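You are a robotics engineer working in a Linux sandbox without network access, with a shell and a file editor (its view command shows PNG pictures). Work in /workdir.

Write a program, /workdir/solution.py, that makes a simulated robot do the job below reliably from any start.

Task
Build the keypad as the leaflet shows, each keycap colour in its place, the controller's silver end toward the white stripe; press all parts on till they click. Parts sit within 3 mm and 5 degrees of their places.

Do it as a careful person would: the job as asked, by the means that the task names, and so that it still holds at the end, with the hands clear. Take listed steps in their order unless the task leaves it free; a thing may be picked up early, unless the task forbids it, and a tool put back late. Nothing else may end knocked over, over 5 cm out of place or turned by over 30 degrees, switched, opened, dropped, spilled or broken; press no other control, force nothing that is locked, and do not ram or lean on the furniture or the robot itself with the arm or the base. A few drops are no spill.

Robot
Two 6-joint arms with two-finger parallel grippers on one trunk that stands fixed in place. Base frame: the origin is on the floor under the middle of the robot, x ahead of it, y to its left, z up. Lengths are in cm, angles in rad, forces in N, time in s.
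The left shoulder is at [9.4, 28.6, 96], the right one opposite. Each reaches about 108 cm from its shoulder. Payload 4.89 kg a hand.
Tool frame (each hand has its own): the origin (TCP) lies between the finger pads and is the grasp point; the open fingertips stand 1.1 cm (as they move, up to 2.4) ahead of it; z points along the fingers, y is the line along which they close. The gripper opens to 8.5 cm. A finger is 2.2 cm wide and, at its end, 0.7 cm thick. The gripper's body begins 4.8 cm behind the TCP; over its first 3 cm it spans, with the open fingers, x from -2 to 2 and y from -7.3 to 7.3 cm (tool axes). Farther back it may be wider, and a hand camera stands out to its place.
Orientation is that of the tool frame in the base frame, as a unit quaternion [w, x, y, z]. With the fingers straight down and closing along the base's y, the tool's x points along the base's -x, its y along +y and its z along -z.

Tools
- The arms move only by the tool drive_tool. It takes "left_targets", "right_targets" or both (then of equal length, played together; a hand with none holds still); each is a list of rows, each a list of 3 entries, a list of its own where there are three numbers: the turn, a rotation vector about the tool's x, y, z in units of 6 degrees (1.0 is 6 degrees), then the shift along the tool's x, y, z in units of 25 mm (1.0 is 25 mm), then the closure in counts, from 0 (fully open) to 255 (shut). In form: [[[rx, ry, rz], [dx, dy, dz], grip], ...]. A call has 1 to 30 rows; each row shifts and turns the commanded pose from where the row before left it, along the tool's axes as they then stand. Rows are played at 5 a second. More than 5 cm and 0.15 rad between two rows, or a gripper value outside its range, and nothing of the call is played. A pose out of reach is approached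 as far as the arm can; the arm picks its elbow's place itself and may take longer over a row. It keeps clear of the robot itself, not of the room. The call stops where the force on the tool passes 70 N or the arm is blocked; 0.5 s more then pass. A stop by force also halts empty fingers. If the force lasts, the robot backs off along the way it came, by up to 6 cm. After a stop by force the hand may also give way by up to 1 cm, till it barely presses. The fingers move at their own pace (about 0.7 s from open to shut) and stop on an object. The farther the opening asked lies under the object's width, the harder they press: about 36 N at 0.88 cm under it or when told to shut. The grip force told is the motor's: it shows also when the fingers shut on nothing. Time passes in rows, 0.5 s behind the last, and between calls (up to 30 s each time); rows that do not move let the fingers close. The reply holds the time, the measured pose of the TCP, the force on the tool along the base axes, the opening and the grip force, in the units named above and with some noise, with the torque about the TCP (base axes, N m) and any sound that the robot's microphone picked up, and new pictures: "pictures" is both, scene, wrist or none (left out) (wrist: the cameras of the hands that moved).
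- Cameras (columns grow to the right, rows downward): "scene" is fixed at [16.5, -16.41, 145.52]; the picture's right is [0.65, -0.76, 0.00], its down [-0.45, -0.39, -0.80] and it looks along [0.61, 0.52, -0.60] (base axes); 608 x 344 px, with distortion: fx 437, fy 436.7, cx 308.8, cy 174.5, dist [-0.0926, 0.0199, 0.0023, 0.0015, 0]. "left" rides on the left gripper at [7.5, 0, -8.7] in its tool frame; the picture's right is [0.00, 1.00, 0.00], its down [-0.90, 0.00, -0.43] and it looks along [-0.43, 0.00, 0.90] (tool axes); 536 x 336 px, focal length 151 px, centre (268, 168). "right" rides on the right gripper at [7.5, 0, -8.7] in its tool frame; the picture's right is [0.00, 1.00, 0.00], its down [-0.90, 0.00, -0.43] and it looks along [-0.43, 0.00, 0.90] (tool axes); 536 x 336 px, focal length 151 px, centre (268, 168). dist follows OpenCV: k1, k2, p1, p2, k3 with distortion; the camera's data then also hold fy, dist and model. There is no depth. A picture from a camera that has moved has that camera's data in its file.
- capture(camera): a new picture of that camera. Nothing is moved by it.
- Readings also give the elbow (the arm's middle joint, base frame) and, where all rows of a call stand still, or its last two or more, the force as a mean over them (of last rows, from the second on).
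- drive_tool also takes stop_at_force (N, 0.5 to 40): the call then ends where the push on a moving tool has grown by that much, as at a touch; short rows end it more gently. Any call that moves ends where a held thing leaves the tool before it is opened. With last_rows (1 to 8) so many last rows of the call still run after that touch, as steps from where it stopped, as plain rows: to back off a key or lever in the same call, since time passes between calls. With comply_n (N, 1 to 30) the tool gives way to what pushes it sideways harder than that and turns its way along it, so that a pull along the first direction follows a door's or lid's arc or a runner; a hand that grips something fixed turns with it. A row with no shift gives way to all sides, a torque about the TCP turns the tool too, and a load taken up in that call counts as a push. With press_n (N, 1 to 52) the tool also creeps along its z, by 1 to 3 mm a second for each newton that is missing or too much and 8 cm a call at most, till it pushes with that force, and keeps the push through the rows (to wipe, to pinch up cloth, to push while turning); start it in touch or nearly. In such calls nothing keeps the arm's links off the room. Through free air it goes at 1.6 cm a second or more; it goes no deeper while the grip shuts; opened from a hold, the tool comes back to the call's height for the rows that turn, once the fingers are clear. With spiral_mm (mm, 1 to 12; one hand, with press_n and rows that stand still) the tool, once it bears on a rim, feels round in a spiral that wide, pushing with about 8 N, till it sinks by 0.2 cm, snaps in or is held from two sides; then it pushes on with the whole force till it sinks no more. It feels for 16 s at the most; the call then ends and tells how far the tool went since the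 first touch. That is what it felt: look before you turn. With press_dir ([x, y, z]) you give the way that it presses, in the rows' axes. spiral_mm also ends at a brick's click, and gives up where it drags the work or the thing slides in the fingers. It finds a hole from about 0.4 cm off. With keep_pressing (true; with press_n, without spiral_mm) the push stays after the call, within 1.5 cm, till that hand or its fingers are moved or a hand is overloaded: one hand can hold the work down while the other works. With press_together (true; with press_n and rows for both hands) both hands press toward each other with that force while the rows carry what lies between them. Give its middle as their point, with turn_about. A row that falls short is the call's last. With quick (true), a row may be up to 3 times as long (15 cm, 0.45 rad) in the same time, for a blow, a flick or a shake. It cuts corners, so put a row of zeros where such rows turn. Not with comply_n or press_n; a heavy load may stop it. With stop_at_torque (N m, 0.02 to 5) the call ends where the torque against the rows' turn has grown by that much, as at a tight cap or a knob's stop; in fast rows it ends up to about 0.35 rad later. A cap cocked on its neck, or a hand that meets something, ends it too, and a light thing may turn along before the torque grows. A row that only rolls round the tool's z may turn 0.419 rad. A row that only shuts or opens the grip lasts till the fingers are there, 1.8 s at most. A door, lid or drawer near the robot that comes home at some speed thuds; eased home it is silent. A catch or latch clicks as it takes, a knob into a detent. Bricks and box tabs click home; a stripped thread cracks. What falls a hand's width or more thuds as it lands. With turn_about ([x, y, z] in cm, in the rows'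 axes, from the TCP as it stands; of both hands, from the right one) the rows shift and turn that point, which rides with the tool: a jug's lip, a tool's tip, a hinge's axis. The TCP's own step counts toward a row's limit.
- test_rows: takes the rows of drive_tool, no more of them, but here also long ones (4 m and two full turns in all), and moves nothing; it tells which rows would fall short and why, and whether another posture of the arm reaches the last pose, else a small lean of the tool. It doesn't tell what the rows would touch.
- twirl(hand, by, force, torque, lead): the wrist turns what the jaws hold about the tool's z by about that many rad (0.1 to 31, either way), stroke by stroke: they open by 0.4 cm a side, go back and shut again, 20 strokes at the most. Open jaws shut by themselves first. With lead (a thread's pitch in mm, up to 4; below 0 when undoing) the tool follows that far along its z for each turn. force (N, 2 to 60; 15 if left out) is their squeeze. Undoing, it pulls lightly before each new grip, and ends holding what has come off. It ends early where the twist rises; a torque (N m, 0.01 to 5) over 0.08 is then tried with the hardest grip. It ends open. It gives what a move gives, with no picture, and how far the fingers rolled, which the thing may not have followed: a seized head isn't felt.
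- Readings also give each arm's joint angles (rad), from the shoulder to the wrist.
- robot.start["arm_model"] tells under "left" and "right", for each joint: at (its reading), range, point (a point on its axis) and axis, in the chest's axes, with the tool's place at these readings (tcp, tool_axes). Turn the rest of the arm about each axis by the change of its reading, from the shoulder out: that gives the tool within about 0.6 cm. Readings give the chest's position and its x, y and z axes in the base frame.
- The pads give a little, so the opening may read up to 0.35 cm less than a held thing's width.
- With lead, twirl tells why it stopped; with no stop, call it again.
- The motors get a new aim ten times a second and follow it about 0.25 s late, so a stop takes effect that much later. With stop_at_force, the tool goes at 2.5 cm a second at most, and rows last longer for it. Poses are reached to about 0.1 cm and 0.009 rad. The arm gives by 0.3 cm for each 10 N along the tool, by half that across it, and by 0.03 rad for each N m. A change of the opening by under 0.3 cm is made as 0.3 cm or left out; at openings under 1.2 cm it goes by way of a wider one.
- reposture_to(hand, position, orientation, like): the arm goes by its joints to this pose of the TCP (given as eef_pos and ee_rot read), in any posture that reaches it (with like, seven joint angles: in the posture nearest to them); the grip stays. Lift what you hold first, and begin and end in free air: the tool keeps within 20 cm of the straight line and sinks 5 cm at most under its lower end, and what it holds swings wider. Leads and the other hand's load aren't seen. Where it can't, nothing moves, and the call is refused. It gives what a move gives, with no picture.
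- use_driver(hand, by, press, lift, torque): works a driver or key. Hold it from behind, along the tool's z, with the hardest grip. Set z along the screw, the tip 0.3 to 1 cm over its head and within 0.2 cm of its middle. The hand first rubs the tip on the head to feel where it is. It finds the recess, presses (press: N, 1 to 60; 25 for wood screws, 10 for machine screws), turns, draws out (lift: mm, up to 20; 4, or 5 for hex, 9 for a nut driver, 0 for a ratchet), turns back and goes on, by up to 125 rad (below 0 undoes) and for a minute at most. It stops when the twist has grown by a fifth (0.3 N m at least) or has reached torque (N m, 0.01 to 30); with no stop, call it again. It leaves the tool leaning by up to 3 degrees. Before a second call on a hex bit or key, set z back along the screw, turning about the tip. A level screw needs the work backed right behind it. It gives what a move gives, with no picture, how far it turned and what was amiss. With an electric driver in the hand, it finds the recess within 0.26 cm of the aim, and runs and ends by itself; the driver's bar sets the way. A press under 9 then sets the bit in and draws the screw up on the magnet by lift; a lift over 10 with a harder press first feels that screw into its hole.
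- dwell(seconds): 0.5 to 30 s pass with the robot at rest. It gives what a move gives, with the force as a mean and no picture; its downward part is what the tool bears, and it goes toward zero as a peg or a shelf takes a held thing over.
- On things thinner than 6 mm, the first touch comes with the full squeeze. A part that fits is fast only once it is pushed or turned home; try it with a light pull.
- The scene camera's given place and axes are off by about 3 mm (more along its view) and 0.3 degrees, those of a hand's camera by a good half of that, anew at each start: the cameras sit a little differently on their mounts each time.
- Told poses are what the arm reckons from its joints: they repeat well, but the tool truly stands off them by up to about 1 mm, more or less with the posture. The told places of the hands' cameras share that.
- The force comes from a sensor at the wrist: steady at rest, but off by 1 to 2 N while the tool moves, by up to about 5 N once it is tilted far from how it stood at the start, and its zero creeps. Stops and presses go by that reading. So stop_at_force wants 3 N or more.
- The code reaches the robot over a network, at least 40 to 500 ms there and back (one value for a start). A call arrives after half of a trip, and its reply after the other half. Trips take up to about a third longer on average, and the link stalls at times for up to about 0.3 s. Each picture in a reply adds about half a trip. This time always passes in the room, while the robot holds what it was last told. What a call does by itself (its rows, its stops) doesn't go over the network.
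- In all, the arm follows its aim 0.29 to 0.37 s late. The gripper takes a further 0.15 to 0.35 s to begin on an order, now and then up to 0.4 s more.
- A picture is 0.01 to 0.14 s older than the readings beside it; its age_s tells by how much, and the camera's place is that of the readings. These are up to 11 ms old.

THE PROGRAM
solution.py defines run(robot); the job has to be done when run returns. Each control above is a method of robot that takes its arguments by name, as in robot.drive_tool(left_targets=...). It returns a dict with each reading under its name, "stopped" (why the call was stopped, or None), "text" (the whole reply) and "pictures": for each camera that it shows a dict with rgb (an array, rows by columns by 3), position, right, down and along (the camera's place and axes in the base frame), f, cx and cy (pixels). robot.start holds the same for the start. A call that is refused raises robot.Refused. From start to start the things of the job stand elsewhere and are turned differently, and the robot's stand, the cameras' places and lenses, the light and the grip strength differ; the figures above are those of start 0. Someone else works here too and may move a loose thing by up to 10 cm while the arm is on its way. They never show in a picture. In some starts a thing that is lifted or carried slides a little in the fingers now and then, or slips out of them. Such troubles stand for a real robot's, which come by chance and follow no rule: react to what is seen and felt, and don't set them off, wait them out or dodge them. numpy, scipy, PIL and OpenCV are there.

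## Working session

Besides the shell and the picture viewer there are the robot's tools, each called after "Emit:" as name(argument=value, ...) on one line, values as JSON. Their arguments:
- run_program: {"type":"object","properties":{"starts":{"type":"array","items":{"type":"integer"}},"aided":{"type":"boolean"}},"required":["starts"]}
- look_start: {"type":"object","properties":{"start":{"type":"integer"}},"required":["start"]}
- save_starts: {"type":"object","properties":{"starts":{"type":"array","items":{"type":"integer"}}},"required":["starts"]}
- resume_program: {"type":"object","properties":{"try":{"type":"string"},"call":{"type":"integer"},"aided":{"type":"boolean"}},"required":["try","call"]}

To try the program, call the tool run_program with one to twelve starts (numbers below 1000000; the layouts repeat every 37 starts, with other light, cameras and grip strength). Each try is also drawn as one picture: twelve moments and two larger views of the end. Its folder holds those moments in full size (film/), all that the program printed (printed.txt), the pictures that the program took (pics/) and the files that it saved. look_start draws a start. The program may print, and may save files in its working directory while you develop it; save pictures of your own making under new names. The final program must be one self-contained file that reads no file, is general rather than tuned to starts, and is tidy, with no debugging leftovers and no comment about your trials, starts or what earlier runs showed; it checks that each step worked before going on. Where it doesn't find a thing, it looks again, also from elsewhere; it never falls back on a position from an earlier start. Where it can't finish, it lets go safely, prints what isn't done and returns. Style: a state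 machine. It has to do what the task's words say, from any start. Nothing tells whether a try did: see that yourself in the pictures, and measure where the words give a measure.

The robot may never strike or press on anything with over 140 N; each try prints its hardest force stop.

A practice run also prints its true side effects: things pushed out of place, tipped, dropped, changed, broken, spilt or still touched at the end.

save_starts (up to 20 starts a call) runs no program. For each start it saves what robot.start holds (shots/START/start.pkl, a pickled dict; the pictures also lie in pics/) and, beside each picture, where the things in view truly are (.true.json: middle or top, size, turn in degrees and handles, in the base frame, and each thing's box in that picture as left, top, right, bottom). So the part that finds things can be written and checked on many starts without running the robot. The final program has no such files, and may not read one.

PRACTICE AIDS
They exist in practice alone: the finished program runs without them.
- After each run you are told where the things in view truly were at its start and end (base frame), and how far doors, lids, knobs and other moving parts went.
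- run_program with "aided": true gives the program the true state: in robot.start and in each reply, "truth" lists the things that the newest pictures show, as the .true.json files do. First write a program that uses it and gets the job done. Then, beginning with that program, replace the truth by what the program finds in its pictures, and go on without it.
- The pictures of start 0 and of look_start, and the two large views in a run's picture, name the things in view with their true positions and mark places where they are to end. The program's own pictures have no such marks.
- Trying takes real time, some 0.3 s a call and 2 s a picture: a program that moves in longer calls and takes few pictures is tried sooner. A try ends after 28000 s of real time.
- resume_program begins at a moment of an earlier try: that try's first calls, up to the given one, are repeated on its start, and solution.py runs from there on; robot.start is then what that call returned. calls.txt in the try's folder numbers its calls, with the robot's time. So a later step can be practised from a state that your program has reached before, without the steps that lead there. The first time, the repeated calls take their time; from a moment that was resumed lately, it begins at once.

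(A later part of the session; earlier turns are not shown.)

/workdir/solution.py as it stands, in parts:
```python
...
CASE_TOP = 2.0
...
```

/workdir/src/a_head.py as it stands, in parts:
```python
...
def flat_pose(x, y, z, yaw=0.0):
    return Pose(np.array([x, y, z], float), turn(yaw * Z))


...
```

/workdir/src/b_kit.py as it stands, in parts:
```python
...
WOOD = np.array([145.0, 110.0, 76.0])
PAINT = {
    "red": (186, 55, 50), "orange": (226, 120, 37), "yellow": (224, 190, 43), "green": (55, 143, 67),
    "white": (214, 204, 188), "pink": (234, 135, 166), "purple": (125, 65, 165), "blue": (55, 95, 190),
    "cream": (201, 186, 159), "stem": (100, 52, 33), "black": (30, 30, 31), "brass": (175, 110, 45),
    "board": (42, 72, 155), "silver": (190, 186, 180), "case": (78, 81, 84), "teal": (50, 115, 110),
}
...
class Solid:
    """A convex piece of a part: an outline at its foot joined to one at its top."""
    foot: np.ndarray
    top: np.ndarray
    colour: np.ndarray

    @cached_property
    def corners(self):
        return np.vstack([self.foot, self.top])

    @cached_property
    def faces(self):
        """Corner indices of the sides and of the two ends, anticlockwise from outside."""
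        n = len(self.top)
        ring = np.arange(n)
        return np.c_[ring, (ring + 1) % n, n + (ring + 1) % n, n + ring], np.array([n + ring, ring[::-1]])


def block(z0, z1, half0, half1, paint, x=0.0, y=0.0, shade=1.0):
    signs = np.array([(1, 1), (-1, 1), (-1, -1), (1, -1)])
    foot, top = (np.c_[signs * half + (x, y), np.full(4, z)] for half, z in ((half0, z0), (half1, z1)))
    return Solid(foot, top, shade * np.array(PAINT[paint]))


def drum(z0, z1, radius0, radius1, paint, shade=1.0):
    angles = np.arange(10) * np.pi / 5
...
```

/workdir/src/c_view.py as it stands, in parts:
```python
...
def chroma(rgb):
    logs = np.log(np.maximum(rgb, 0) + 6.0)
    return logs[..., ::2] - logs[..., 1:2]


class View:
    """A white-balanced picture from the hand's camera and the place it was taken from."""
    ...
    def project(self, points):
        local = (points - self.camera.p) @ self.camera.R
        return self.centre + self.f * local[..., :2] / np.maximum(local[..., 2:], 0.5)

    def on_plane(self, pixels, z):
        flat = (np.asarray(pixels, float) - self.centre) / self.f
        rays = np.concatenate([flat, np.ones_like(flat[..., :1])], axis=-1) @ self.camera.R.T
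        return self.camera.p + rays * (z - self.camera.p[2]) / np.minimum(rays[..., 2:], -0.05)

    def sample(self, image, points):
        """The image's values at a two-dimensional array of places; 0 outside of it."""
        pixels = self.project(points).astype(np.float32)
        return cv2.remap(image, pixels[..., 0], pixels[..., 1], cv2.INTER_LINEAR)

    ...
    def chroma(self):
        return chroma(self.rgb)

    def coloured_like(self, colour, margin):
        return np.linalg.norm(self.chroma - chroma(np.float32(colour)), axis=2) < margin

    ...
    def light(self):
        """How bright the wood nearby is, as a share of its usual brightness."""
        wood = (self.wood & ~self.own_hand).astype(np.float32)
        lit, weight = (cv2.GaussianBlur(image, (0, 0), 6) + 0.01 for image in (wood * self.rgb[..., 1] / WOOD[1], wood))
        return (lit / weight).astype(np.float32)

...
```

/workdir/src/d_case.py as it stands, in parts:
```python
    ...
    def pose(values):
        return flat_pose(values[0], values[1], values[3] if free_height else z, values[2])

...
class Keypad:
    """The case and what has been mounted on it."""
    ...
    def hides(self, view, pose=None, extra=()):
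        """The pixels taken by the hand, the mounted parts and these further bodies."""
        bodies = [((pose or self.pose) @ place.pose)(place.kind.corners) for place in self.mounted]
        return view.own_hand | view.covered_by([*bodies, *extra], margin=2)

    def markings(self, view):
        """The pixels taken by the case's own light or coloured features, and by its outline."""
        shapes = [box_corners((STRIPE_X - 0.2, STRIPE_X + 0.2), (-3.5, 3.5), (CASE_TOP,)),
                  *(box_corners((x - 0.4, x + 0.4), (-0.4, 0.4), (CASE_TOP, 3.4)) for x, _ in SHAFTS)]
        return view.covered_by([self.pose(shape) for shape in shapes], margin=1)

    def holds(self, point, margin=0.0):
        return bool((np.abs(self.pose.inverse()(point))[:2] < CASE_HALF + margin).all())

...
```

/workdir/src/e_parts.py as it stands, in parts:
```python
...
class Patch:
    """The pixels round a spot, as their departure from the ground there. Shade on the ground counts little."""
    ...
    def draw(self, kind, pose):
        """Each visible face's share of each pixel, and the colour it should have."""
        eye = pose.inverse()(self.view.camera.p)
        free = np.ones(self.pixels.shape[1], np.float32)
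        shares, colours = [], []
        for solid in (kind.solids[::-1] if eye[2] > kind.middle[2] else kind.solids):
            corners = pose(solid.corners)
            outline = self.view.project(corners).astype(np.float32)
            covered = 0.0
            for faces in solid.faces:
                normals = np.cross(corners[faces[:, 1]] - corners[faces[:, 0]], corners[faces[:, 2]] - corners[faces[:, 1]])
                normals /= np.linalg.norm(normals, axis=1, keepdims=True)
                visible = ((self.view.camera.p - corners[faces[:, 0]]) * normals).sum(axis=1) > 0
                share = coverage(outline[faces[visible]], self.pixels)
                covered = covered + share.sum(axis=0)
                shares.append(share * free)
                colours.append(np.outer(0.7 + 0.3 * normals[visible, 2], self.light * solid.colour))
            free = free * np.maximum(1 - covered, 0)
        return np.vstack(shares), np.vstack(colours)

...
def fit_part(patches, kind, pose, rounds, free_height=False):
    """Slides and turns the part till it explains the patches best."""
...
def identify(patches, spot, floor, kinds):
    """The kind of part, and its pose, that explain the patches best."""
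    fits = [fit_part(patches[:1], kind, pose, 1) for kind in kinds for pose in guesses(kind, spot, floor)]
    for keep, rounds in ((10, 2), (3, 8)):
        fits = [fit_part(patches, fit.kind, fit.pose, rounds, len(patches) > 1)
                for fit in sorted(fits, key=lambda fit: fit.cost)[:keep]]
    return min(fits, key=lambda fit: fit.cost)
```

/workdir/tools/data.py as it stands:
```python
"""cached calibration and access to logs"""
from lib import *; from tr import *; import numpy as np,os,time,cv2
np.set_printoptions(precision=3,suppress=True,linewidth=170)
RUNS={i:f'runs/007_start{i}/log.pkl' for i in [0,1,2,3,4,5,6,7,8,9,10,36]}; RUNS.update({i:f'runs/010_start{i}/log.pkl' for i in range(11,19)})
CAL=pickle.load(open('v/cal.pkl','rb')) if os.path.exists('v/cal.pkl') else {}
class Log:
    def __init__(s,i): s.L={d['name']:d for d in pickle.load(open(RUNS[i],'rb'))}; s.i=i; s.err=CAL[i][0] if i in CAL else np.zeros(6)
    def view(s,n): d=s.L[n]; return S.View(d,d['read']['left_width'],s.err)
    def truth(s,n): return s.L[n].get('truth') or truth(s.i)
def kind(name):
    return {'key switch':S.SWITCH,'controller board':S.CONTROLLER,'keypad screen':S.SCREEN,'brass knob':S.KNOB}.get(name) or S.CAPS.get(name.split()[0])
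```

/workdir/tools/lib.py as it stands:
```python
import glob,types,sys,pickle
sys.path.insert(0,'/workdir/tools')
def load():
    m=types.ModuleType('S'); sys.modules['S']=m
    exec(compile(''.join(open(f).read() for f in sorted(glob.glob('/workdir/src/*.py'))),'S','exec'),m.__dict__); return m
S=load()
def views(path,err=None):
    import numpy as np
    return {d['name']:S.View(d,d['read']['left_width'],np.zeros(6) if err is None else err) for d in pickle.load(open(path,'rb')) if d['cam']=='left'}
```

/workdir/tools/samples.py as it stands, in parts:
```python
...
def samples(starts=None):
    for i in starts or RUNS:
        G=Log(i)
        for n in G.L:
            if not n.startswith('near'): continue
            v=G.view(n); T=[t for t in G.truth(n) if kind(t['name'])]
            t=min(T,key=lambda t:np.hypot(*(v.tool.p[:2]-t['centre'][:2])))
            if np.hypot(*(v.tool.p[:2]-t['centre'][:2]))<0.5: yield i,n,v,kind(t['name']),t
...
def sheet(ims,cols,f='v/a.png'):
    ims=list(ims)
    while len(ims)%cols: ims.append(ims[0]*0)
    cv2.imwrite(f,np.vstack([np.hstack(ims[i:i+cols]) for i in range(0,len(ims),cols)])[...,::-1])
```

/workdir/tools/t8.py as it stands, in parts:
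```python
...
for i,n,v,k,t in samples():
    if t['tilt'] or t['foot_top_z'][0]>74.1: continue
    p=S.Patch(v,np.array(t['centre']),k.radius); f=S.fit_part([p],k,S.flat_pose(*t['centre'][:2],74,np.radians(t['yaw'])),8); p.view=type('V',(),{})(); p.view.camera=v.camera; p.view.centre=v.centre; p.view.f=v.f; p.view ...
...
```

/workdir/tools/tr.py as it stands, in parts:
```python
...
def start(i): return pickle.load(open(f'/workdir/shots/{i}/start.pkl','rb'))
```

```bash
cd /workdir && cat > tools/t11.py <<'E'
from samples import *
from scipy import ndimage as ndi
rows=collections.defaultdict(list)
for i in RUNS:
    G=Log(i); acc=collections.defaultdict(list)
    for n in ['sv1','sv2','sv3','sv4']:
        v=G.view(n)
        for name,col,m in [('purple',(110,50,160),.3),('blue',(45,85,190),.3),('brass',(175,110,45),.2),('teal',(50,125,120),.3)]:
            mask=v.coloured_like(col,m)&~v.own_hand&(v.rgb.max(2)>70)
            mask=ndi.binary_erosion(mask,iterations=2)
            lab,k=ndi.label(mask)
            for j in range(1,k+1):
                px=np.argwhere(lab==j)
                p=v.on_plane(px.mean(0)[::-1],75)
                if len(px)<12 or (name!='teal' and len(px)>150) or (name=='teal' and len(px)<1000): continue
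                if any(np.hypot(*(p[:2]-t['centre'][:2]))<1.8 for t in G.truth(n)): continue
                c=v.rgb[lab==j]/v.light[lab==j][:,None]
                acc[name].append(np.median(c[c.sum(1)>=np.median(c.sum(1))],0))
    print(i,{k:(len(a),np.median(a,0).round().tolist()) for k,a in acc.items()})
    for k,a in acc.items(): rows[k].append(np.median(a,0))
for k,a in rows.items(): print(k,np.median(a,0),np.std(S.chroma(np.array(a)),0))
E
python tools/t11.py
```

```text
0 {'blue': (2, [59.0, 96.0, 185.0]), 'teal': (4, [66.0, 128.0, 125.0]), 'brass': (1, [261.0, 177.0, 85.0])}
1 {'blue': (3, [50.0, 90.0, 175.0]), 'brass': (4, [215.0, 145.0, 71.0]), 'teal': (5, [61.0, 121.0, 118.0])}
2 {'blue': (2, [61.0, 99.0, 188.0]), 'teal': (5, [64.0, 123.0, 121.0]), 'brass': (1, [205.0, 137.0, 66.0])}
3 {'blue': (2, [53.0, 91.0, 178.0]), 'teal': (5, [67.0, 130.0, 126.0]), 'brass': (3, [257.0, 177.0, 87.0])}
4 {'brass': (6, [166.0, 111.0, 54.0]), 'teal': (5, [64.0, 127.0, 124.0]), 'blue': (1, [57.0, 96.0, 185.0]), 'purple': (1, [104.0, 56.0, 151.0])}
5 {'purple': (2, [96.0, 51.0, 132.0]), 'teal': (5, [66.0, 128.0, 126.0]), 'blue': (1, [68.0, 104.0, 196.0]), 'brass': (4, [163.0, 109.0, 53.0])}
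6 {'blue': (1, [52.0, 90.0, 178.0]), 'brass': (3, [199.0, 135.0, 65.0]), 'teal': (4, [66.0, 128.0, 125.0])}
7 {'purple': (3, [103.0, 54.0, 149.0]), 'blue': (4, [53.0, 94.0, 193.0]), 'brass': (2, [215.0, 147.0, 71.0]), 'teal': (4, [62.0, 122.0, 121.0])}
8 {'brass': (2, [269.0, 186.0, 89.0]), 'teal': (5, [63.0, 123.0, 120.0]), 'blue': (2, [55.0, 96.0, 191.0])}
9 {'blue': (4, [54.0, 92.0, 183.0]), 'teal': (5, [66.0, 130.0, 127.0]), 'brass': (4, [156.0, 104.0, 50.0])}
10 {'purple': (2, [107.0, 59.0, 156.0]), 'teal': (4, [64.0, 126.0, 125.0]), 'brass': (3, [181.0, 123.0, 61.0]), 'blue': (2, [52.0, 92.0, 188.0])}
36 {'blue': (3, [48.0, 85.0, 167.0]), 'teal': (4, [66.0, 128.0, 126.0]), 'brass': (3, [166.0, 112.0, 55.0])}
11 {'blue': (3, [56.0, 95.0, 184.0]), 'teal': (5, [64.0, 124.0, 122.0]), 'brass': (3, [218.0, 148.0, 72.0])}
12 {'brass': (4, [244.0, 164.0, 79.0]), 'teal': (4, [60.0, 120.0, 117.0]), 'blue': (2, [50.0, 89.0, 179.0])}
13 {'teal': (4, [62.0, 122.0, 120.0]), 'brass': (4, [213.0, 145.0, 70.0]), 'blue': (2, [54.0, 91.0, 182.0])}
14 {'teal': (4, [66.0, 128.0, 125.0]), 'blue': (2, [46.0, 82.0, 164.0]), 'brass': (1, [123.0, 81.0, 39.0])}
15 {'purple': (1, [109.0, 60.0, 154.0]), 'blue': (2, [56.0, 93.0, 177.0]), 'teal': (5, [62.0, 123.0, 120.0]), 'brass': (3, [267.0, 185.0, 89.0])}
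16 {'blue': (2, [57.0, 94.0, 181.0]), 'teal': (5, [67.0, 130.0, 127.0]), 'brass': (1, [280.0, 197.0, 96.0])}
17 {'blue': (2, [56.0, 94.0, 183.0]), 'brass': (4, [184.0, 121.0, 58.0]), 'teal': (5, [66.0, 126.0, 123.0]), 'purple': (1, [101.0, 55.0, 135.0])}
18 {'blue': (1, [61.0, 97.0, 183.0]), 'brass': (6, [174.0, 118.0, 58.0]), 'teal': (5, [63.0, 122.0, 119.0]), 'purple': (1, [79.0, 40.0, 106.0])}
blue [ 54.778  93.606 182.936] [0.037 0.021]
teal [ 64.431 126.243 123.743] [0.009 0.004]
brass [209.264 141.197  67.909] [0.012 0.013]
purple [102.692  54.534 149.14 ] [0.018 0.034]
```

```bash
cd /workdir && python - <<'E'
s=open('src/b_kit.py').read()
s=s.replace('"purple": (125, 65, 165), "blue": (55, 95, 190)','"purple": (103, 55, 149), "blue": (54, 93, 182)').replace('"brass": (175, 110, 45)','"brass": (185, 125, 60)').replace('"teal": (50, 115, 110)','"teal": (64, 126, 124)')
open('src/b_kit.py','w').write(s)
E
cat > src/e_spots.py <<'E'


class TopView:
    """A view laid flat on a level plane, as far as it isn't seen too slantwise."""
    SCALE = 6

    def __init__(self, view, z):
        self.view = view
        reach = 1.35 * (view.camera.p[2] - z)
        self.xs, self.ys = (np.arange(middle - reach, middle + reach, 1 / self.SCALE) for middle in view.camera.p[:2])
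        self.grid = np.stack([*np.meshgrid(self.xs, self.ys), np.full((len(self.ys), len(self.xs)), z)], axis=-1)
        self.seen = self.of(~view.own_hand) & (np.linalg.norm(self.grid[..., :2] - view.camera.p[:2], axis=2) < reach)

    def of(self, mask):
        return self.view.sample(mask.astype(np.float32), self.grid) > 0.5

    def shaped(self, mask, operation, width):
        size = 2 * int(width * self.SCALE / 2) + 1
        return cv2.morphologyEx(mask.astype(np.uint8), operation, cv2.getStructuringElement(cv2.MORPH_ELLIPSE, (size, size))) > 0

    def blobs(self, mask, least_area):
        count, labels, stats, _ = cv2.connectedComponentsWithStats(mask.astype(np.uint8))
        return [labels == i for i in range(1, count) if stats[i, cv2.CC_STAT_AREA] > least_area * self.SCALE ** 2]

    @cached_property
    def sheets(self):
        """Where there are printed sheets, with the pictures on them."""
        mask = np.zeros(self.seen.shape, np.uint8)
        pale = self.of(self.view.coloured_like(PAINT["white"], 0.12) & (self.view.rgb[..., 1] > 95) & ~self.view.own_hand)
        for blob in self.blobs(self.shaped(pale, cv2.MORPH_OPEN, 0.5), 45):
            cv2.fillConvexPoly(mask, cv2.convexHull(cv2.findNonZero(blob.astype(np.uint8))), 1)
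        return mask > 0

    def small_things(self, known):
        """Masks of what could be loose parts; known holds the view's pixels that are accounted for."""
        view = self.view
        dull = view.wood | view.black | view.case_grey | view.coloured_like(PAINT["teal"], 0.3) | (view.rgb.max(axis=2) < 70)
        black = self.of(view.black)
        large = self.shaped(self.shaped(~self.of(view.wood), cv2.MORPH_OPEN, 3.0), cv2.MORPH_DILATE, 0.8)
        mask = (self.of(~dull) | black & ~large) & self.seen & ~self.sheets & ~self.of(known)
        return self.blobs(self.shaped(self.shaped(mask, cv2.MORPH_CLOSE, 0.4), cv2.MORPH_OPEN, 0.6), 0.6)
E
cat > tools/t12.py <<'E'
from samples import *
i=int(sys.argv[1]); G=Log(i); ims=[]
for n in ['sv0','sv1','sv2','sv3','sv4','sv5']:
    v=G.view(n); c=[t for t in G.truth(n) if t['name']=='keypad case'][0]
    kp=S.Keypad(S.flat_pose(*c['centre'][:2],74,np.radians(c['yaw'])))
    t0=time.time(); top=S.TopView(v,74.8); B=top.small_things(kp.markings(v)); print(time.time()-t0,len(B))
    im=np.clip(v.sample(v.rgb,top.grid),0,255).astype(np.uint8); im[~top.seen]//=3; im[top.sheets,2]=255
    for b in B: cv2.drawContours(im,cv2.findContours(b.astype(np.uint8),0,2)[0],-1,(0,255,255),1)
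    ims.append(im[:410,:410])
sheet(ims,3)
E
python tools/t12.py 4
```

```text
0.07574939727783203 11
0.0733036994934082 17
0.06653594970703125 16
0.05491137504577637 14
0.05497455596923828 12
0.06142830848693848 9Traceback (most recent call last):
  File "/workdir/tools/t12.py", line 10, in <module>
    sheet(ims,3)
    ~~~~~^^^^^^^
  File "/workdir/tools/samples.py", line 21, in sheet
    cv2.imwrite(f,np.vstack([np.hstack(ims[i:i+cols]) for i in range(0,len(ims),cols)])[...,::-1])
                             ~~~~~~~~~^^^^^^^^^^^^^^^
    return _nx.concatenate(arrs, 1, dtype=dtype, casting=casting)
           ~~~~~~~~~~~~~~~^^^^^^^^^^^^^^^^^^^^^^^^^^^^^^^^^^^^^^^
ValueError: all the input array dimensions except for the concatenation axis must match exactly, but along dimension 0, the array at index 0 has size 370 and the array at index 1 has size 369
```

View /workdir/v/a.png

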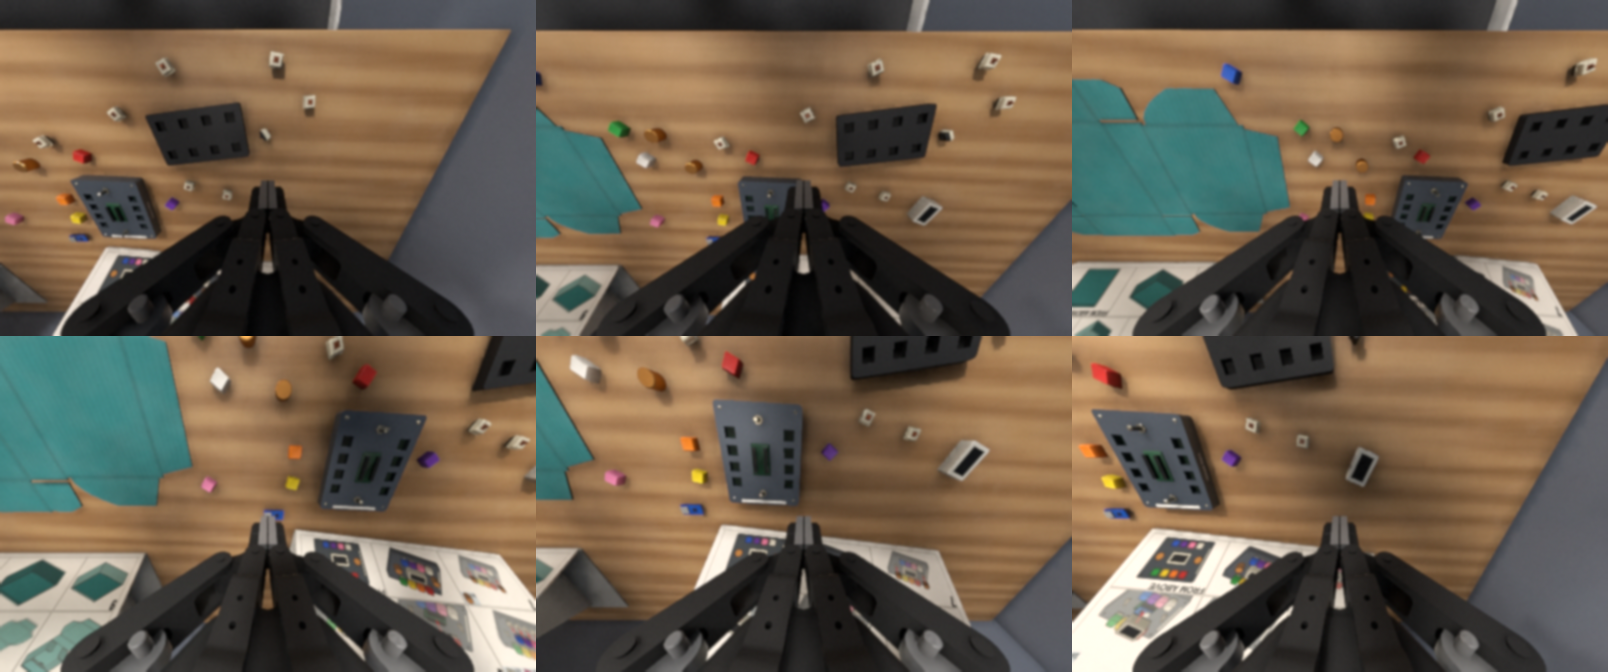

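```bash
cd /workdir && sed -i 's/im\[:410,:410\]/im[:365,:365]/' tools/t12.py && python tools/t12.py 4
```

```text
0.06463456153869629 11
0.06379580497741699 17
0.054512739181518555 16
0.06232786178588867 14
0.055017948150634766 12
0.06371593475341797 9
```

View /workdir/v/a.png

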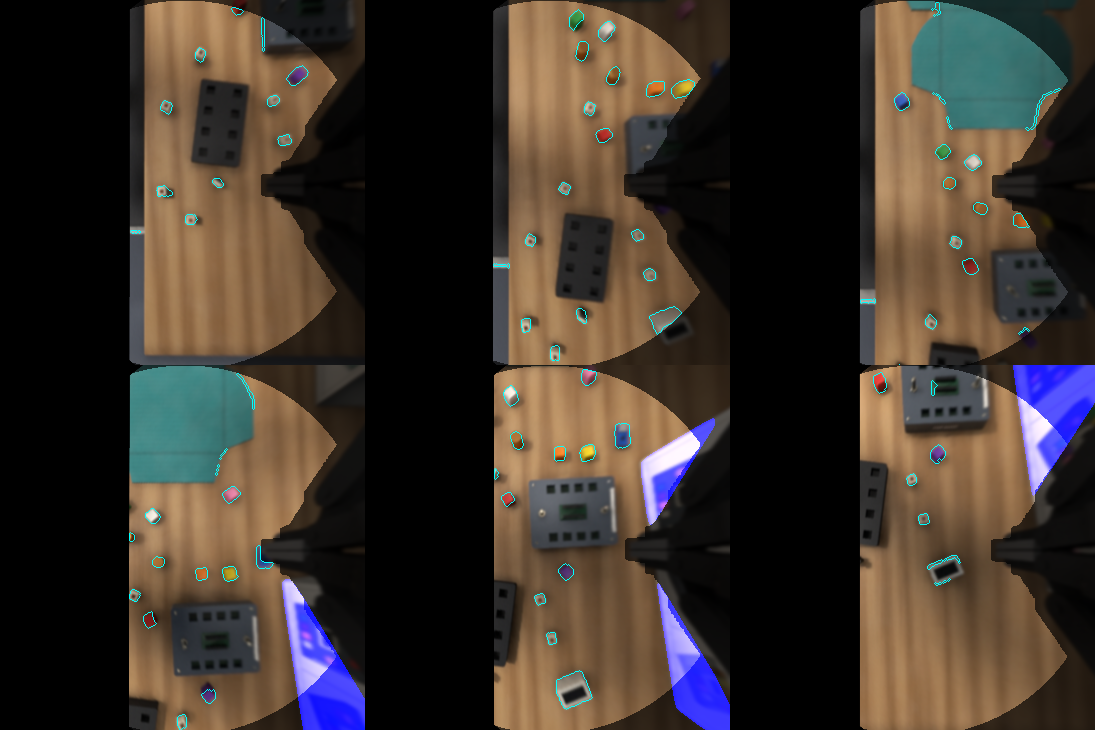

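```bash
cd /workdir && python - <<'E'
import sys; sys.path.insert(0,'tools')
from data import *
s=start(0)['pictures']['scene']; print(s.keys())
cv2.imwrite('v/a.png',cv2.resize(s['rgb'][20:200,250:460,::-1],None,fx=4,fy=4,interpolation=cv2.INTER_CUBIC))
E
```

```text
dict_keys(['position', 'right', 'down', 'along', 'f', 'cx', 'cy', 'fy', 'dist', 'model', 'age_s', 'rgb'])
```

View /workdir/v/a.png

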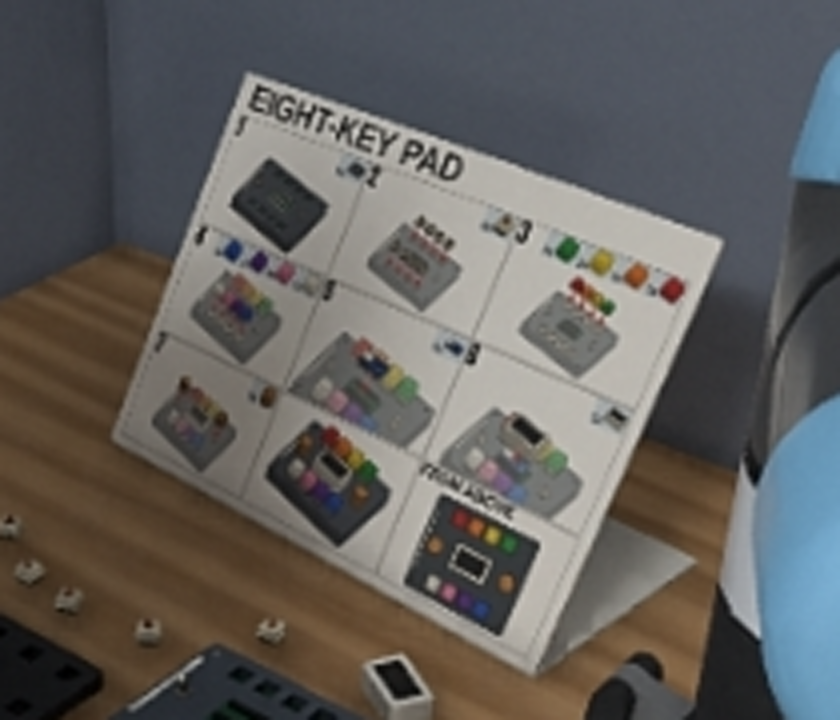

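```bash
cd /workdir && python - <<'E'
import sys; sys.path.insert(0,'tools')
from data import *
s=start(0)['pictures']['scene']
K=np.array([[s['f'],0,s['cx']],[0,s['fy'],s['cy']],[0,0,1]]); R=np.array([s['right'],s['down'],s['along']]).T; c=np.array(s['position'])
px=np.array([[112,438],[535,675],[246,72],[724,240]])/4+(250,20)
r=np.c_[cv2.undistortPoints(px.reshape(-1,1,2),K,np.array(s['dist'])).reshape(-1,2),np.ones(4)]@R.T
b=[c+r[i]*(74-c[2])/r[i][2] for i in (0,1)]; u=(b[1]-b[0]); print(b,np.linalg.norm(u)); u/=np.linalg.norm(u)
for i in (0,1):
    t=c+r[i+2]*((b[i]-c)@u)/(r[i+2]@u); d=t-b[i]; print(t,np.degrees(np.arctan2(np.hypot(*d[:2]),d[2])))
E
```

```text
[array([101.663,  68.943,  74.   ]), array([97.696, 26.776, 74.   ])] 42.35365646496205
[116.439  67.554 100.286] 29.450250501046433
[112.484  25.385 100.302] 29.453869312184978
```

```bash
cd /workdir && python - <<'E'
import sys; sys.path.insert(0,'tools')
from data import *
for j in start(0)['arm_model']['left']['joints'] if 'joints' in start(0)['arm_model']['left'] else [start(0)['arm_model']['left']]: print(j)
E
cat > src/e_spots.py <<'E'


class TopView:
    """A view laid flat on a level plane, as far as it isn't seen too slantwise."""
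    SCALE = 6

    def __init__(self, view, z):
        self.view = view
        reach = 1.35 * (view.camera.p[2] - z)
        xs, ys = (np.arange(middle - reach, middle + reach, 1 / self.SCALE) for middle in view.camera.p[:2])
        self.grid = np.stack([*np.meshgrid(xs, ys), np.full((len(ys), len(xs)), z)], axis=-1)
        self.seen = self.of(~view.own_hand) & (np.linalg.norm(self.grid[..., :2] - view.camera.p[:2], axis=2) < reach)

    def of(self, mask):
        return self.view.sample(mask.astype(np.float32), self.grid) > 0.5

    def shaped(self, mask, *steps):
        """Applies morphological steps, each given as the operation and its disc's width."""
        mask = mask.astype(np.uint8)
        for operation, width in steps:
            size = 2 * int(width * self.SCALE / 2) + 1
            mask = cv2.morphologyEx(mask, operation, cv2.getStructuringElement(cv2.MORPH_ELLIPSE, (size, size)))
        return mask > 0

    def blobs(self, mask, least_area):
        count, labels, stats, _ = cv2.connectedComponentsWithStats(mask.astype(np.uint8))
        return [labels == i for i in range(1, count) if stats[i, cv2.CC_STAT_AREA] > least_area * self.SCALE ** 2]

    def printed_sheets(self):
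        view, sheets = self.view, np.zeros(self.seen.shape, np.uint8)
        pale = self.of(view.coloured_like(PAINT["white"], 0.12) & (view.rgb[..., 1] > 95) & ~view.own_hand)
        for blob in self.blobs(self.shaped(pale, (cv2.MORPH_OPEN, 0.5)), 45):
            cv2.fillConvexPoly(sheets, cv2.convexHull(cv2.findNonZero(blob.astype(np.uint8))), 1)
        return self.shaped(sheets, (cv2.MORPH_DILATE, 1.0))

    def small_things(self, known):
        """Masks of what could be loose parts; known holds the view's pixels that are accounted for."""
        view = self.view
        card = self.shaped(self.of(view.coloured_like(PAINT["teal"], 0.2)), (cv2.MORPH_OPEN, 0.7), (cv2.MORPH_DILATE, 0.8))
        lively = self.of(~(view.wood | view.black | view.case_grey) & (view.rgb.max(axis=2) > 70))
        foreign = ~self.of(view.wood)
        large = self.shaped(foreign, (cv2.MORPH_OPEN, 5.0), (cv2.MORPH_DILATE, 2.2))
        mask = (lively | foreign & ~large) & self.seen & ~(card | self.printed_sheets() | self.of(known))
        rim = self.shaped(~self.seen, (cv2.MORPH_DILATE, 0.4))
        return [blob for blob in self.blobs(self.shaped(mask, (cv2.MORPH_CLOSE, 0.4), (cv2.MORPH_OPEN, 0.6)), 0.6)
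                if not (blob & rim).any()]


def likely_kinds(colours):
    """The kinds whose paint is among the nearest to these pixels' colours."""
    distances = [np.linalg.norm(chroma(colours) - chroma(np.array(PAINT[kind.paint])), axis=1) for kind in KINDS]
    distances = np.quantile(distances, 0.25, axis=1)
    return [kind for kind, distance in zip(KINDS, distances) if distance < distances.min() + 0.2]


def find_parts(view, keypad, near=None, within=np.inf):
    """The loose parts that the view shows, or those within so far of a place."""
    bench_z = keypad.pose.p[2]
    top, hidden = TopView(view, bench_z + 0.8), keypad.hides(view)
    colours = view.sample(view.rgb, top.grid)
    found = []
    for blob in top.small_things(hidden | keypad.markings(view)):
        pixel = view.project(top.grid[blob].mean(axis=0))
        floor = bench_z + (CASE_TOP if keypad.holds(view.on_plane(pixel, bench_z + CASE_TOP + 0.8)) else 0.0)
        spot = view.on_plane(pixel, floor + 0.8)
        radius = max(np.linalg.norm(top.grid[blob] - top.grid[blob].mean(axis=0), axis=1).max(), 1.3)
        if radius > 5 or near is not None and np.linalg.norm((spot - near)[:2]) > within:
            continue
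        patch = Patch(view, spot, radius, hidden)
        if patch.share_seen > 0.3:
            found.append(identify([patch], spot, floor, likely_kinds(colours[blob])))
    return found
E
cat > tools/t13.py <<'E'
from samples import *
out=[]
for i in RUNS:
    G=Log(i)
    for n in ['sv0','sv1','sv2','sv3','sv4','sv5']:
        v=G.view(n); T=G.truth(n); c=[t for t in T if t['name']=='keypad case'][0]
        kp=S.Keypad(S.flat_pose(*c['centre'][:2],74,np.radians(c['yaw'])))
        t0=time.time(); F=S.find_parts(v,kp); dt=time.time()-t0
        out.append((i,n,[(f.kind.name,f.middle,f.tilt,f.share,f.pose.yaw,f.pose.R) for f in F],v.camera.p))
    print(i,round(dt,1),len(F),flush=True)
pickle.dump(out,open('v/found.pkl','wb'))
E
time python tools/t13.py
```

```text
{'at': [-0.24609, 0.02234, 0.0, 1.80956, 1.83225, 1.5708, -0.24662], 'range': [[-2.96706, 2.96706], [-1.65806, 1.95477], [0.0, 0.0], [0.03491, 2.86234], [-1.15192, 4.76475], [-2.96706, 2.96706], [-3.05433, 3.05433]], 'point': [[6.0, 42.0, 0.0], [9.36, 28.62, 0.0], [9.36, 28.62, 0.0], [7.09, 41.55, 42.49], [43.82, 50.78, 32.37], [46.92, 38.46, 32.37], [56.62, 40.9, 22.37]], 'axis': [[0.0, 0.0, -1.0], [-0.2436, 0.9699, 0.0], [0.0, 0.0, 0.0], [-0.2436, 0.9699, 0.0], [0.2436, -0.9699, 0.0], [0.9699, 0.2436, 0.0002], [-0.0002, 0.0, 1.0]], 'slides': [False, False, False, False, False, False, False], 'tcp': [56.62, 40.9, 8.16], 'tool_axes': [[-1.0, 0.0005, -0.0002], [0.0005, 1.0, 0.0], [0.0002, 0.0, -1.0]]}
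0 3.2 6
1 3.5 9
2 4.2 8
3 3.7 6
4 2.7 6
5 3.3 7
6 3.6 7
7 5.5 9
8 3.9 6
9 3.9 7
10 3.2 5
36 4.1 8
11 3.5 5
12 4.5 8
13 4.7 9
14 2.6 6
15 4.7 9
16 3.1 6
17 3.9 7
18 3.9 7
real	8m5.071s
user	7m58.506s
sys	0m1.447s
```

```bash
cd /workdir && cat > tools/t14.py <<'E'
from samples import *
out=pickle.load(open('v/found.pkl','rb'))
by=collections.defaultdict(list)
for i,n,F,c in out:
    for f in F: by[i].append((n,)+f+(c,))
for i,F in by.items():
    cl=[]
    for f in sorted(F,key=lambda f:-f[4]):
        for c in cl:
            if np.hypot(*(c[0][2]-f[2])[:2])<1.8: c.append(f); break
        else: cl.append([f])
    cnt=collections.Counter(c[0][1] for c in cl if c[0][4]>0.45); want=collections.Counter(p.kind.name for p in S.LEAFLET)
    print(i,'missing',dict(want-cnt),'extra',dict(cnt-want),'weakest best',round(min(c[0][4] for c in cl if c[0][4]>0.45),2))
    for c in cl:
        if c[0][4]<0.6 or len({f[1] for f in c})>1 or c[0][3]>0.1: print('    ',c[0][2].round(1),[(f[0],f[1][:7],round(np.degrees(f[3])),round(f[4],2)) for f in c])
E
python tools/t14.py
```

```text
0 missing {} extra {} weakest best 0.78
     [69.  15.3 74.9] [('sv2', 'knob', 0, 0.96), ('sv1', 'orange ', 180, 0.79)]
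     [77.4 20.4 74.6] [('sv1', 'control', 0, 0.92), ('sv4', 'control', 0, 0.9), ('sv3', 'screen', 90, 0.41)]
     [76.  39.8 75. ] [('sv0', 'screen', 180, 0.3)]
     [85.3 31.8 76.8] [('sv2', 'switch', 35, 0.28)]
     [79.8 37.9 76.9] [('sv5', 'switch', 180, 0.24)]
1 missing {'controller': 1} extra {} weakest best 0.88
     [67.9 44.  74.9] [('sv1', 'knob', 0, 0.94), ('sv0', 'knob', 0, 0.79), ('sv2', 'orange ', 180, 0.76)]
     [84.8 26.5 75.5] [('sv3', 'screen', 90, 0.45), ('sv4', 'white k', 0, 0.39), ('sv1', 'white k', 180, 0.32)]
     [79.5 36.1 76.9] [('sv1', 'switch', 0, 0.28)]
     [80.3 33.5 74.9] [('sv4', 'switch', 0, 0.06)]
2 missing {} extra {'white keycap': 2} weakest best 0.6
     [90.8 57.3 74.6] [('sv4', 'control', 0, 0.93), ('sv5', 'blue ke', 180, 0.64)]
     [82.4 40.7 76.6] [('sv2', 'white k', 180, 0.84)]
     [84.5 32.1 77. ] [('sv1', 'screen', 180, 0.26)]
     [72.7 37.8 74.8] [('sv0', 'switch', 72, 0.22)]
     [79.3 37.7 76.9] [('sv5', 'switch', 180, 0.18)]
     [75.1 34.6 76.4] [('sv0', 'screen', 90, 0.17)]
3 missing {} extra {} weakest best 0.81
     [73.3 30.4 74.8] [('sv1', 'switch', 35, 0.31)]
     [74.7 40.8 74.9] [('sv0', 'white k', 93, 0.28)]
     [74.9 43.  74.9] [('sv4', 'switch', 0, 0.13)]
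4 missing {} extra {} weakest best 0.82
     [77.1 23.8 75. ] [('sv2', 'knob', 90, 0.9), ('sv3', 'knob', 0, 0.89), ('sv4', 'knob', 0, 0.79), ('sv1', 'knob', 0, 0.79)]
     [72.1 19.8 75. ] [('sv2', 'knob', 90, 0.87), ('sv1', 'knob', 0, 0.72)]
     [72.  63.5 74.8] [('sv1', 'switch', 102, 0.85), ('sv0', 'switch', 72, 0.83)]
     [85.4 36.5 76.8] [('sv5', 'switch', 102, 0.37)]
5 missing {} extra {} weakest best 0.8
     [86.5 54.6 74.6] [('sv4', 'control', 0, 0.94), ('sv5', 'white k', 93, 0.33)]
     [91.4 36.1 74.9] [('sv4', 'knob', 0, 0.85), ('sv3', 'knob', 0, 0.8), ('sv5', 'orange ', 180, 0.79)]
     [92.7 23.9 75. ] [('sv4', 'knob', 90, 0.81)]
     [86.6 30.  76.8] [('sv1', 'switch', 140, 0.17)]
6 missing {'controller': 1} extra {'blue keycap': 1, 'screen': 1, 'switch': 2} weakest best 0.54
     [78.4 18.5 74.6] [('sv1', 'orange ', 0, 0.91), ('sv4', 'orange ', 0, 0.91), ('sv3', 'knob', 90, 0.72)]
     [71.5 46.6 74.8] [('sv0', 'switch', 102, 0.71), ('sv2', 'switch', 102, 0.7), ('sv1', 'switch', 102, 0.61)]
     [88.7 28.6 74.6] [('sv3', 'blue ke', 180, 0.63), ('sv4', 'blue ke', 93, 0.53)]
     [79.4 55.1 74.8] [('sv4', 'switch', 102, 0.6)]
     [75.5 37.2 75.5] [('sv5', 'screen', 90, 0.58), ('sv0', 'white k', 93, 0.4)]
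     [83.7 38.  74.8] [('sv5', 'switch', 102, 0.54)]
     [83.1 32.1 76.6] [('sv2', 'white k', 180, 0.37)]
     [73.8 26.2 74.8] [('sv1', 'switch', 35, 0.34)]
7 missing {} extra {'screen': 1, 'white keycap': 1} weakest best 0.54
     [89.9 55.5 74.6] [('sv4', 'control', 0, 0.94), ('sv5', 'white k', 180, 0.32)]
     [94.2 15.1 75. ] [('sv3', 'knob', 90, 0.84)]
     [91.  42.7 76.9] [('sv5', 'white k', 93, 0.54)]
     [87.1 37.4 76.6] [('sv5', 'green k', 0, 0.39), ('sv5', 'switch', 180, 0.1)]
     [80.7 35.7 74.8] [('sv1', 'switch', 35, 0.38)]
     [93.4 36.3 76.9] [('sv4', 'switch', 0, 0.19)]
     [93.8 32.3 76.9] [('sv4', 'switch', 0, 0.1)]
8 missing {} extra {} weakest best 0.83
     [64.7 16.1 74.9] [('sv2', 'knob', 0, 0.96), ('sv1', 'orange ', 180, 0.81)]
     [75.2 39.5 76.8] [('sv5', 'switch', 140, 0.41), ('sv0', 'switch', 102, 0.38)]
9 missing {'controller': 1} extra {'switch': 1, 'white keycap': 2} weakest best 0.56
     [82.1 30.3 76.6] [('sv1', 'white k', 180, 0.85)]
     [96.3 26.4 75. ] [('sv4', 'knob', 90, 0.8), ('sv3', 'knob', 90, 0.8)]
     [83.2 39.1 76.6] [('sv2', 'white k', 0, 0.56)]
     [84.  34.9 76.8] [('sv1', 'switch', 35, 0.56), ('sv2', 'white k', 180, 0.25)]
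     [87.4 50.7 74.6] [('sv5', 'white k', 0, 0.38), ('sv0', 'white k', 180, 0.37), ('sv4', 'screen', 90, 0.36)]
     [79.2 36.4 76.9] [('sv5', 'switch', 180, 0.24), ('sv5', 'switch', 180, 0.22)]
10 missing {'controller': 1, 'knob': 1} extra {'blue keycap': 1, 'screen': 1} weakest best 0.61
     [81.6 31.2 76.4] [('sv1', 'screen', 90, 0.74)]
     [100.9  57.2  74.6] [('sv4', 'blue ke', 180, 0.61)]
     [78.2 34.2 74.8] [('sv1', 'switch', 35, 0.34)]
     [83.8 39.  76.9] [('sv5', 'switch', 180, 0.25)]
36 missing {'knob': 1} extra {'orange keycap': 1} weakest best 0.61
     [63.7 49.6 74.6] [('sv1', 'control', 0, 0.92), ('sv2', 'control', 0, 0.86), ('sv0', 'white k', 93, 0.38)]
     [78.9 17.9 74.9] [('sv4', 'orange ', 93, 0.81), ('sv1', 'orange ', 180, 0.79), ('sv3', 'knob', 0, 0.76)]
     [75.2 35.4 76.8] [('sv5', 'switch', 102, 0.44)]
11 missing {} extra {} weakest best 0.85
     [79.2 21.8 74.9] [('sv3', 'knob', 0, 0.95), ('sv4', 'orange ', 180, 0.81), ('sv1', 'knob', 0, 0.71)]
     [65.7 19.1 74.6] [('sv1', 'control', 0, 0.9), ('sv2', 'screen', 90, 0.46)]
     [79.9 37.8 76.9] [('sv5', 'switch', 180, 0.17)]
12 missing {} extra {} weakest best 0.86
     [67.4 18.5 74.9] [('sv2', 'knob', 0, 0.92), ('sv1', 'orange ', 180, 0.79)]
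     [63.7 56.4 74.6] [('sv1', 'control', 0, 0.89), ('sv0', 'white k', 93, 0.32)]
     [80.5 42.4 78.4] [('sv5', 'screen', 90, 0.31)]
     [83.2 38.  76.6] [('sv2', 'white k', 0, 0.15)]
     [76.2 39.2 75. ] [('sv0', 'screen', 0, 0.05)]
13 missing {} extra {'white keycap': 1} weakest best 0.83
     [77.  18.4 74.9] [('sv3', 'knob', 0, 0.92), ('sv2', 'knob', 90, 0.88), ('sv1', 'knob', 0, 0.77), ('sv4', 'orange ', 180, 0.75)]
     [63.1 47.8 74.6] [('sv2', 'control', 0, 0.84), ('sv1', 'blue ke', 180, 0.57), ('sv0', 'screen', 90, 0.45)]
     [83.8 28.6 76.6] [('sv1', 'white k', 180, 0.83)]
     [74.1 32.7 74.8] [('sv1', 'switch', 35, 0.24)]
     [81.  35.5 76.9] [('sv5', 'switch', 180, 0.22)]
     [85.3 37.  76.8] [('sv2', 'switch', 35, 0.15)]
     [73.9 37.8 74.8] [('sv0', 'switch', 35, 0.13)]
14 missing {'knob': 1} extra {'orange keycap': 1} weakest best 0.77
     [64.7 47.2 74.6] [('sv0', 'control', 0, 0.92), ('sv2', 'control', 0, 0.88), ('sv1', 'screen', 90, 0.42)]
     [70.4 17.2 74.6] [('sv1', 'orange ', 180, 0.83), ('sv2', 'knob', 0, 0.79)]
     [95.3 20.8 75. ] [('sv4', 'knob', 90, 0.77)]
     [76.8 35.9 74.8] [('sv4', 'switch', 72, 0.15)]
     [70.5 37.8 76.9] [('sv0', 'switch', 180, 0.09)]
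15 missing {} extra {'white keycap': 1} weakest best 0.72
     [80.8 20.2 74.9] [('sv3', 'knob', 0, 0.93), ('sv4', 'orange ', 93, 0.77), ('sv1', 'knob', 0, 0.76)]
     [73.9 18.2 74.9] [('sv3', 'knob', 0, 0.92), ('sv2', 'knob', 0, 0.92), ('sv1', 'orange ', 180, 0.76)]
     [58.2 71.7 74.9] [('sv0', 'white k', 93, 0.72)]
     [84.7 40.5 74.8] [('sv5', 'switch', 72, 0.2)]
     [88.9 36.9 76.8] [('sv5', 'switch', 140, -0.09)]
16 missing {} extra {} weakest best 0.82
     [64.9 39.5 74.6] [('sv2', 'control', 0, 0.9), ('sv0', 'control', 0, 0.85), ('sv1', 'screen', 90, 0.47)]
     [83.8 16.2 74.9] [('sv3', 'knob', 0, 0.82), ('sv4', 'orange ', 180, 0.77)]
     [84.1 27.5 76.9] [('sv2', 'switch', 0, 0.14)]
17 missing {} extra {} weakest best 0.87
     [83.3 26.3 76.9] [('sv2', 'switch', 0, 0.4)]
     [81.3 27.5 76.6] [('sv1', 'white k', 0, 0.21)]
18 missing {} extra {} weakest best 0.86
     [83.8 43.7 74.6] [('sv5', 'control', 0, 0.92), ('sv0', 'control', 0, 0.91), ('sv3', 'control', 0, 0.88), ('sv4', 'screen', 90, 0.68)]
     [95.7 25.4 74.9] [('sv3', 'orange ', 93, 0.88), ('sv4', 'orange ', 180, 0.87)]
     [85.6 34.  78.4] [('sv2', 'screen', 90, 0.37)]
     [94.4 34.5 77. ] [('sv3', 'screen', 180, 0.3)]
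```

```bash
cd /workdir && cat > tools/t15.py <<'E'
from samples import *
items=[(0,'sv1',(69,15.3)),(0,'sv2',(69,15.3)),(18,'sv3',(95.7,25.4)),(18,'sv4',(95.7,25.4)),(36,'sv4',(78.9,17.9)),(4,'sv2',(77.1,23.8)),(9,'sv4',(96.3,26.4)),(7,'sv3',(94.2,15.1)),
(1,'sv3',(84.8,26.5)),(1,'sv4',(84.8,26.5)),(6,'sv3',(88.7,28.6)),(9,'sv4',(87.4,50.7)),(10,'sv4',(100.9,57.2)),(2,'sv2',(82.4,40.7)),(9,'sv1',(82.1,30.3)),(10,'sv1',(81.6,31.2)),(13,'sv1',(83.8,28.6)),(6,'sv5',(75.5,37.2)),(6,'sv4',(79.4,55.1)),(6,'sv5',(83.7,38)),(7,'sv5',(91,42.7)),(9,'sv1',(84,34.9)),(15,'sv0',(58.2,71.7)),(6,'sv0',(71.5,46.6))]
ims=[]
for i,n,p in items:
    v=Log(i).view(n); c=v.project(np.array([*p,75.5])).round().astype(int)+25
    im=np.pad(np.clip(v.rgb,0,255).astype(np.uint8),((25,25),(25,25),(0,0)))[c[1]-22:c[1]+22,c[0]-22:c[0]+22]
    ims.append(cv2.resize(im,None,fx=4,fy=4,interpolation=0))
sheet(ims,8)
E
python tools/t15.py
```

```text
(no output)
```

View /workdir/v/a.png

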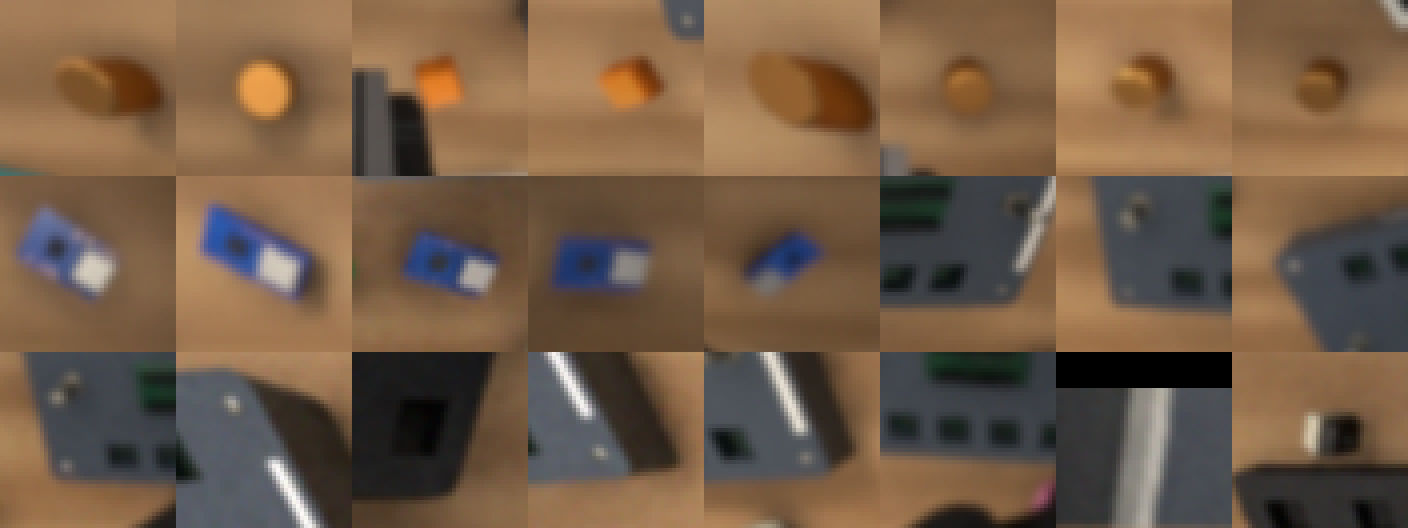

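```bash
cd /workdir && python - <<'E'
s=open('src/b_kit.py').read()
s=s.replace('''    colour: np.ndarray

    @cached_property
    def corners(self):
        return np.vstack([self.foot''','''    colour: np.ndarray
    gloss: float = 0.3               # how much of the wood's colour its upright faces take on

    @cached_property
    def corners(self):
        return np.vstack([self.foot''')
s=s.replace('''    return Solid(foot, top, shade * np.array(PAINT[paint]))


@dataclass(frozen=True, eq=False)''','''    return Solid(foot, top, shade * np.array(PAINT[paint]), gloss=1.0)


@dataclass(frozen=True, eq=False)''')
open('src/b_kit.py','w').write(s)
s=open('src/e_parts.py').read()
s=s.replace('''                colours.append(np.outer(0.7 + 0.3 * normals[visible, 2], self.light * solid.colour))
''','''                steep = 1 - normals[visible, 2:]
                colours.append(self.light * solid.colour * (1 - 0.3 * steep) * (WOOD / WOOD[1]) ** (solid.gloss * steep))
''')
open('src/e_parts.py','w').write(s)
E
cat > tools/t16.py <<'E'
from samples import *
import dataclasses
D=[]
for i,n,v,k,t in samples():
    if t['tilt'] or t['foot_top_z'][0]>74.1: continue
    p=S.Patch(v,np.array(t['centre']),k.radius); f=S.fit_part([p],k,S.flat_pose(*t['centre'][:2],74,np.radians(t['yaw'])),8); p.view=type('V',(),{})(); p.view.camera=v.camera; p.view.centre=v.centre; p.view.f=v.f; p.view.project=lambda q,s=p.view:S.View.project(s,q)
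    D.append((p,k,f.pose,t))
for g in (0,.2,.4,.6,.8):
    R=collections.defaultdict(list)
    for p,k,pose,t in D:
        k2=dataclasses.replace(k,solids=tuple(dataclasses.replace(s,gloss=g) for s in k.solids)); f=S.fit_part([p],k2,pose,4)
        R['cap' if 'cap' in k.name and 'white' not in k.name else k.name].append([f.share,*(f.pose.p[:2]-t['centre'][:2])])
    print(g,{k:(np.mean(a,0)[0].round(3).item(),np.sqrt(np.mean(np.square(a)[:,1:])).round(3).item()) for k,a in R.items()})
E
python tools/t16.py
```

```text
0 {'controller': (0.882, 0.072), 'screen': (0.884, 0.071), 'switch': (0.874, 0.064), 'cap': (0.91, 0.064), 'white keycap': (0.914, 0.081)}
0.2 {'controller': (0.881, 0.072), 'screen': (0.881, 0.071), 'switch': (0.865, 0.065), 'cap': (0.916, 0.063), 'white keycap': (0.897, 0.085)}
0.4 {'controller': (0.88, 0.071), 'screen': (0.854, 0.072), 'switch': (0.835, 0.068), 'cap': (0.914, 0.063), 'white keycap': (0.859, 0.092)}
0.6 {'controller': (0.877, 0.071), 'screen': (0.811, 0.075), 'switch': (0.794, 0.073), 'cap': (0.909, 0.065), 'white keycap': (0.812, 0.106)}
0.8 {'controller': (0.873, 0.071), 'screen': (0.767, 0.078), 'switch': (0.752, 0.076), 'cap': (0.902, 0.067), 'white keycap': (0.769, 0.126)}
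```

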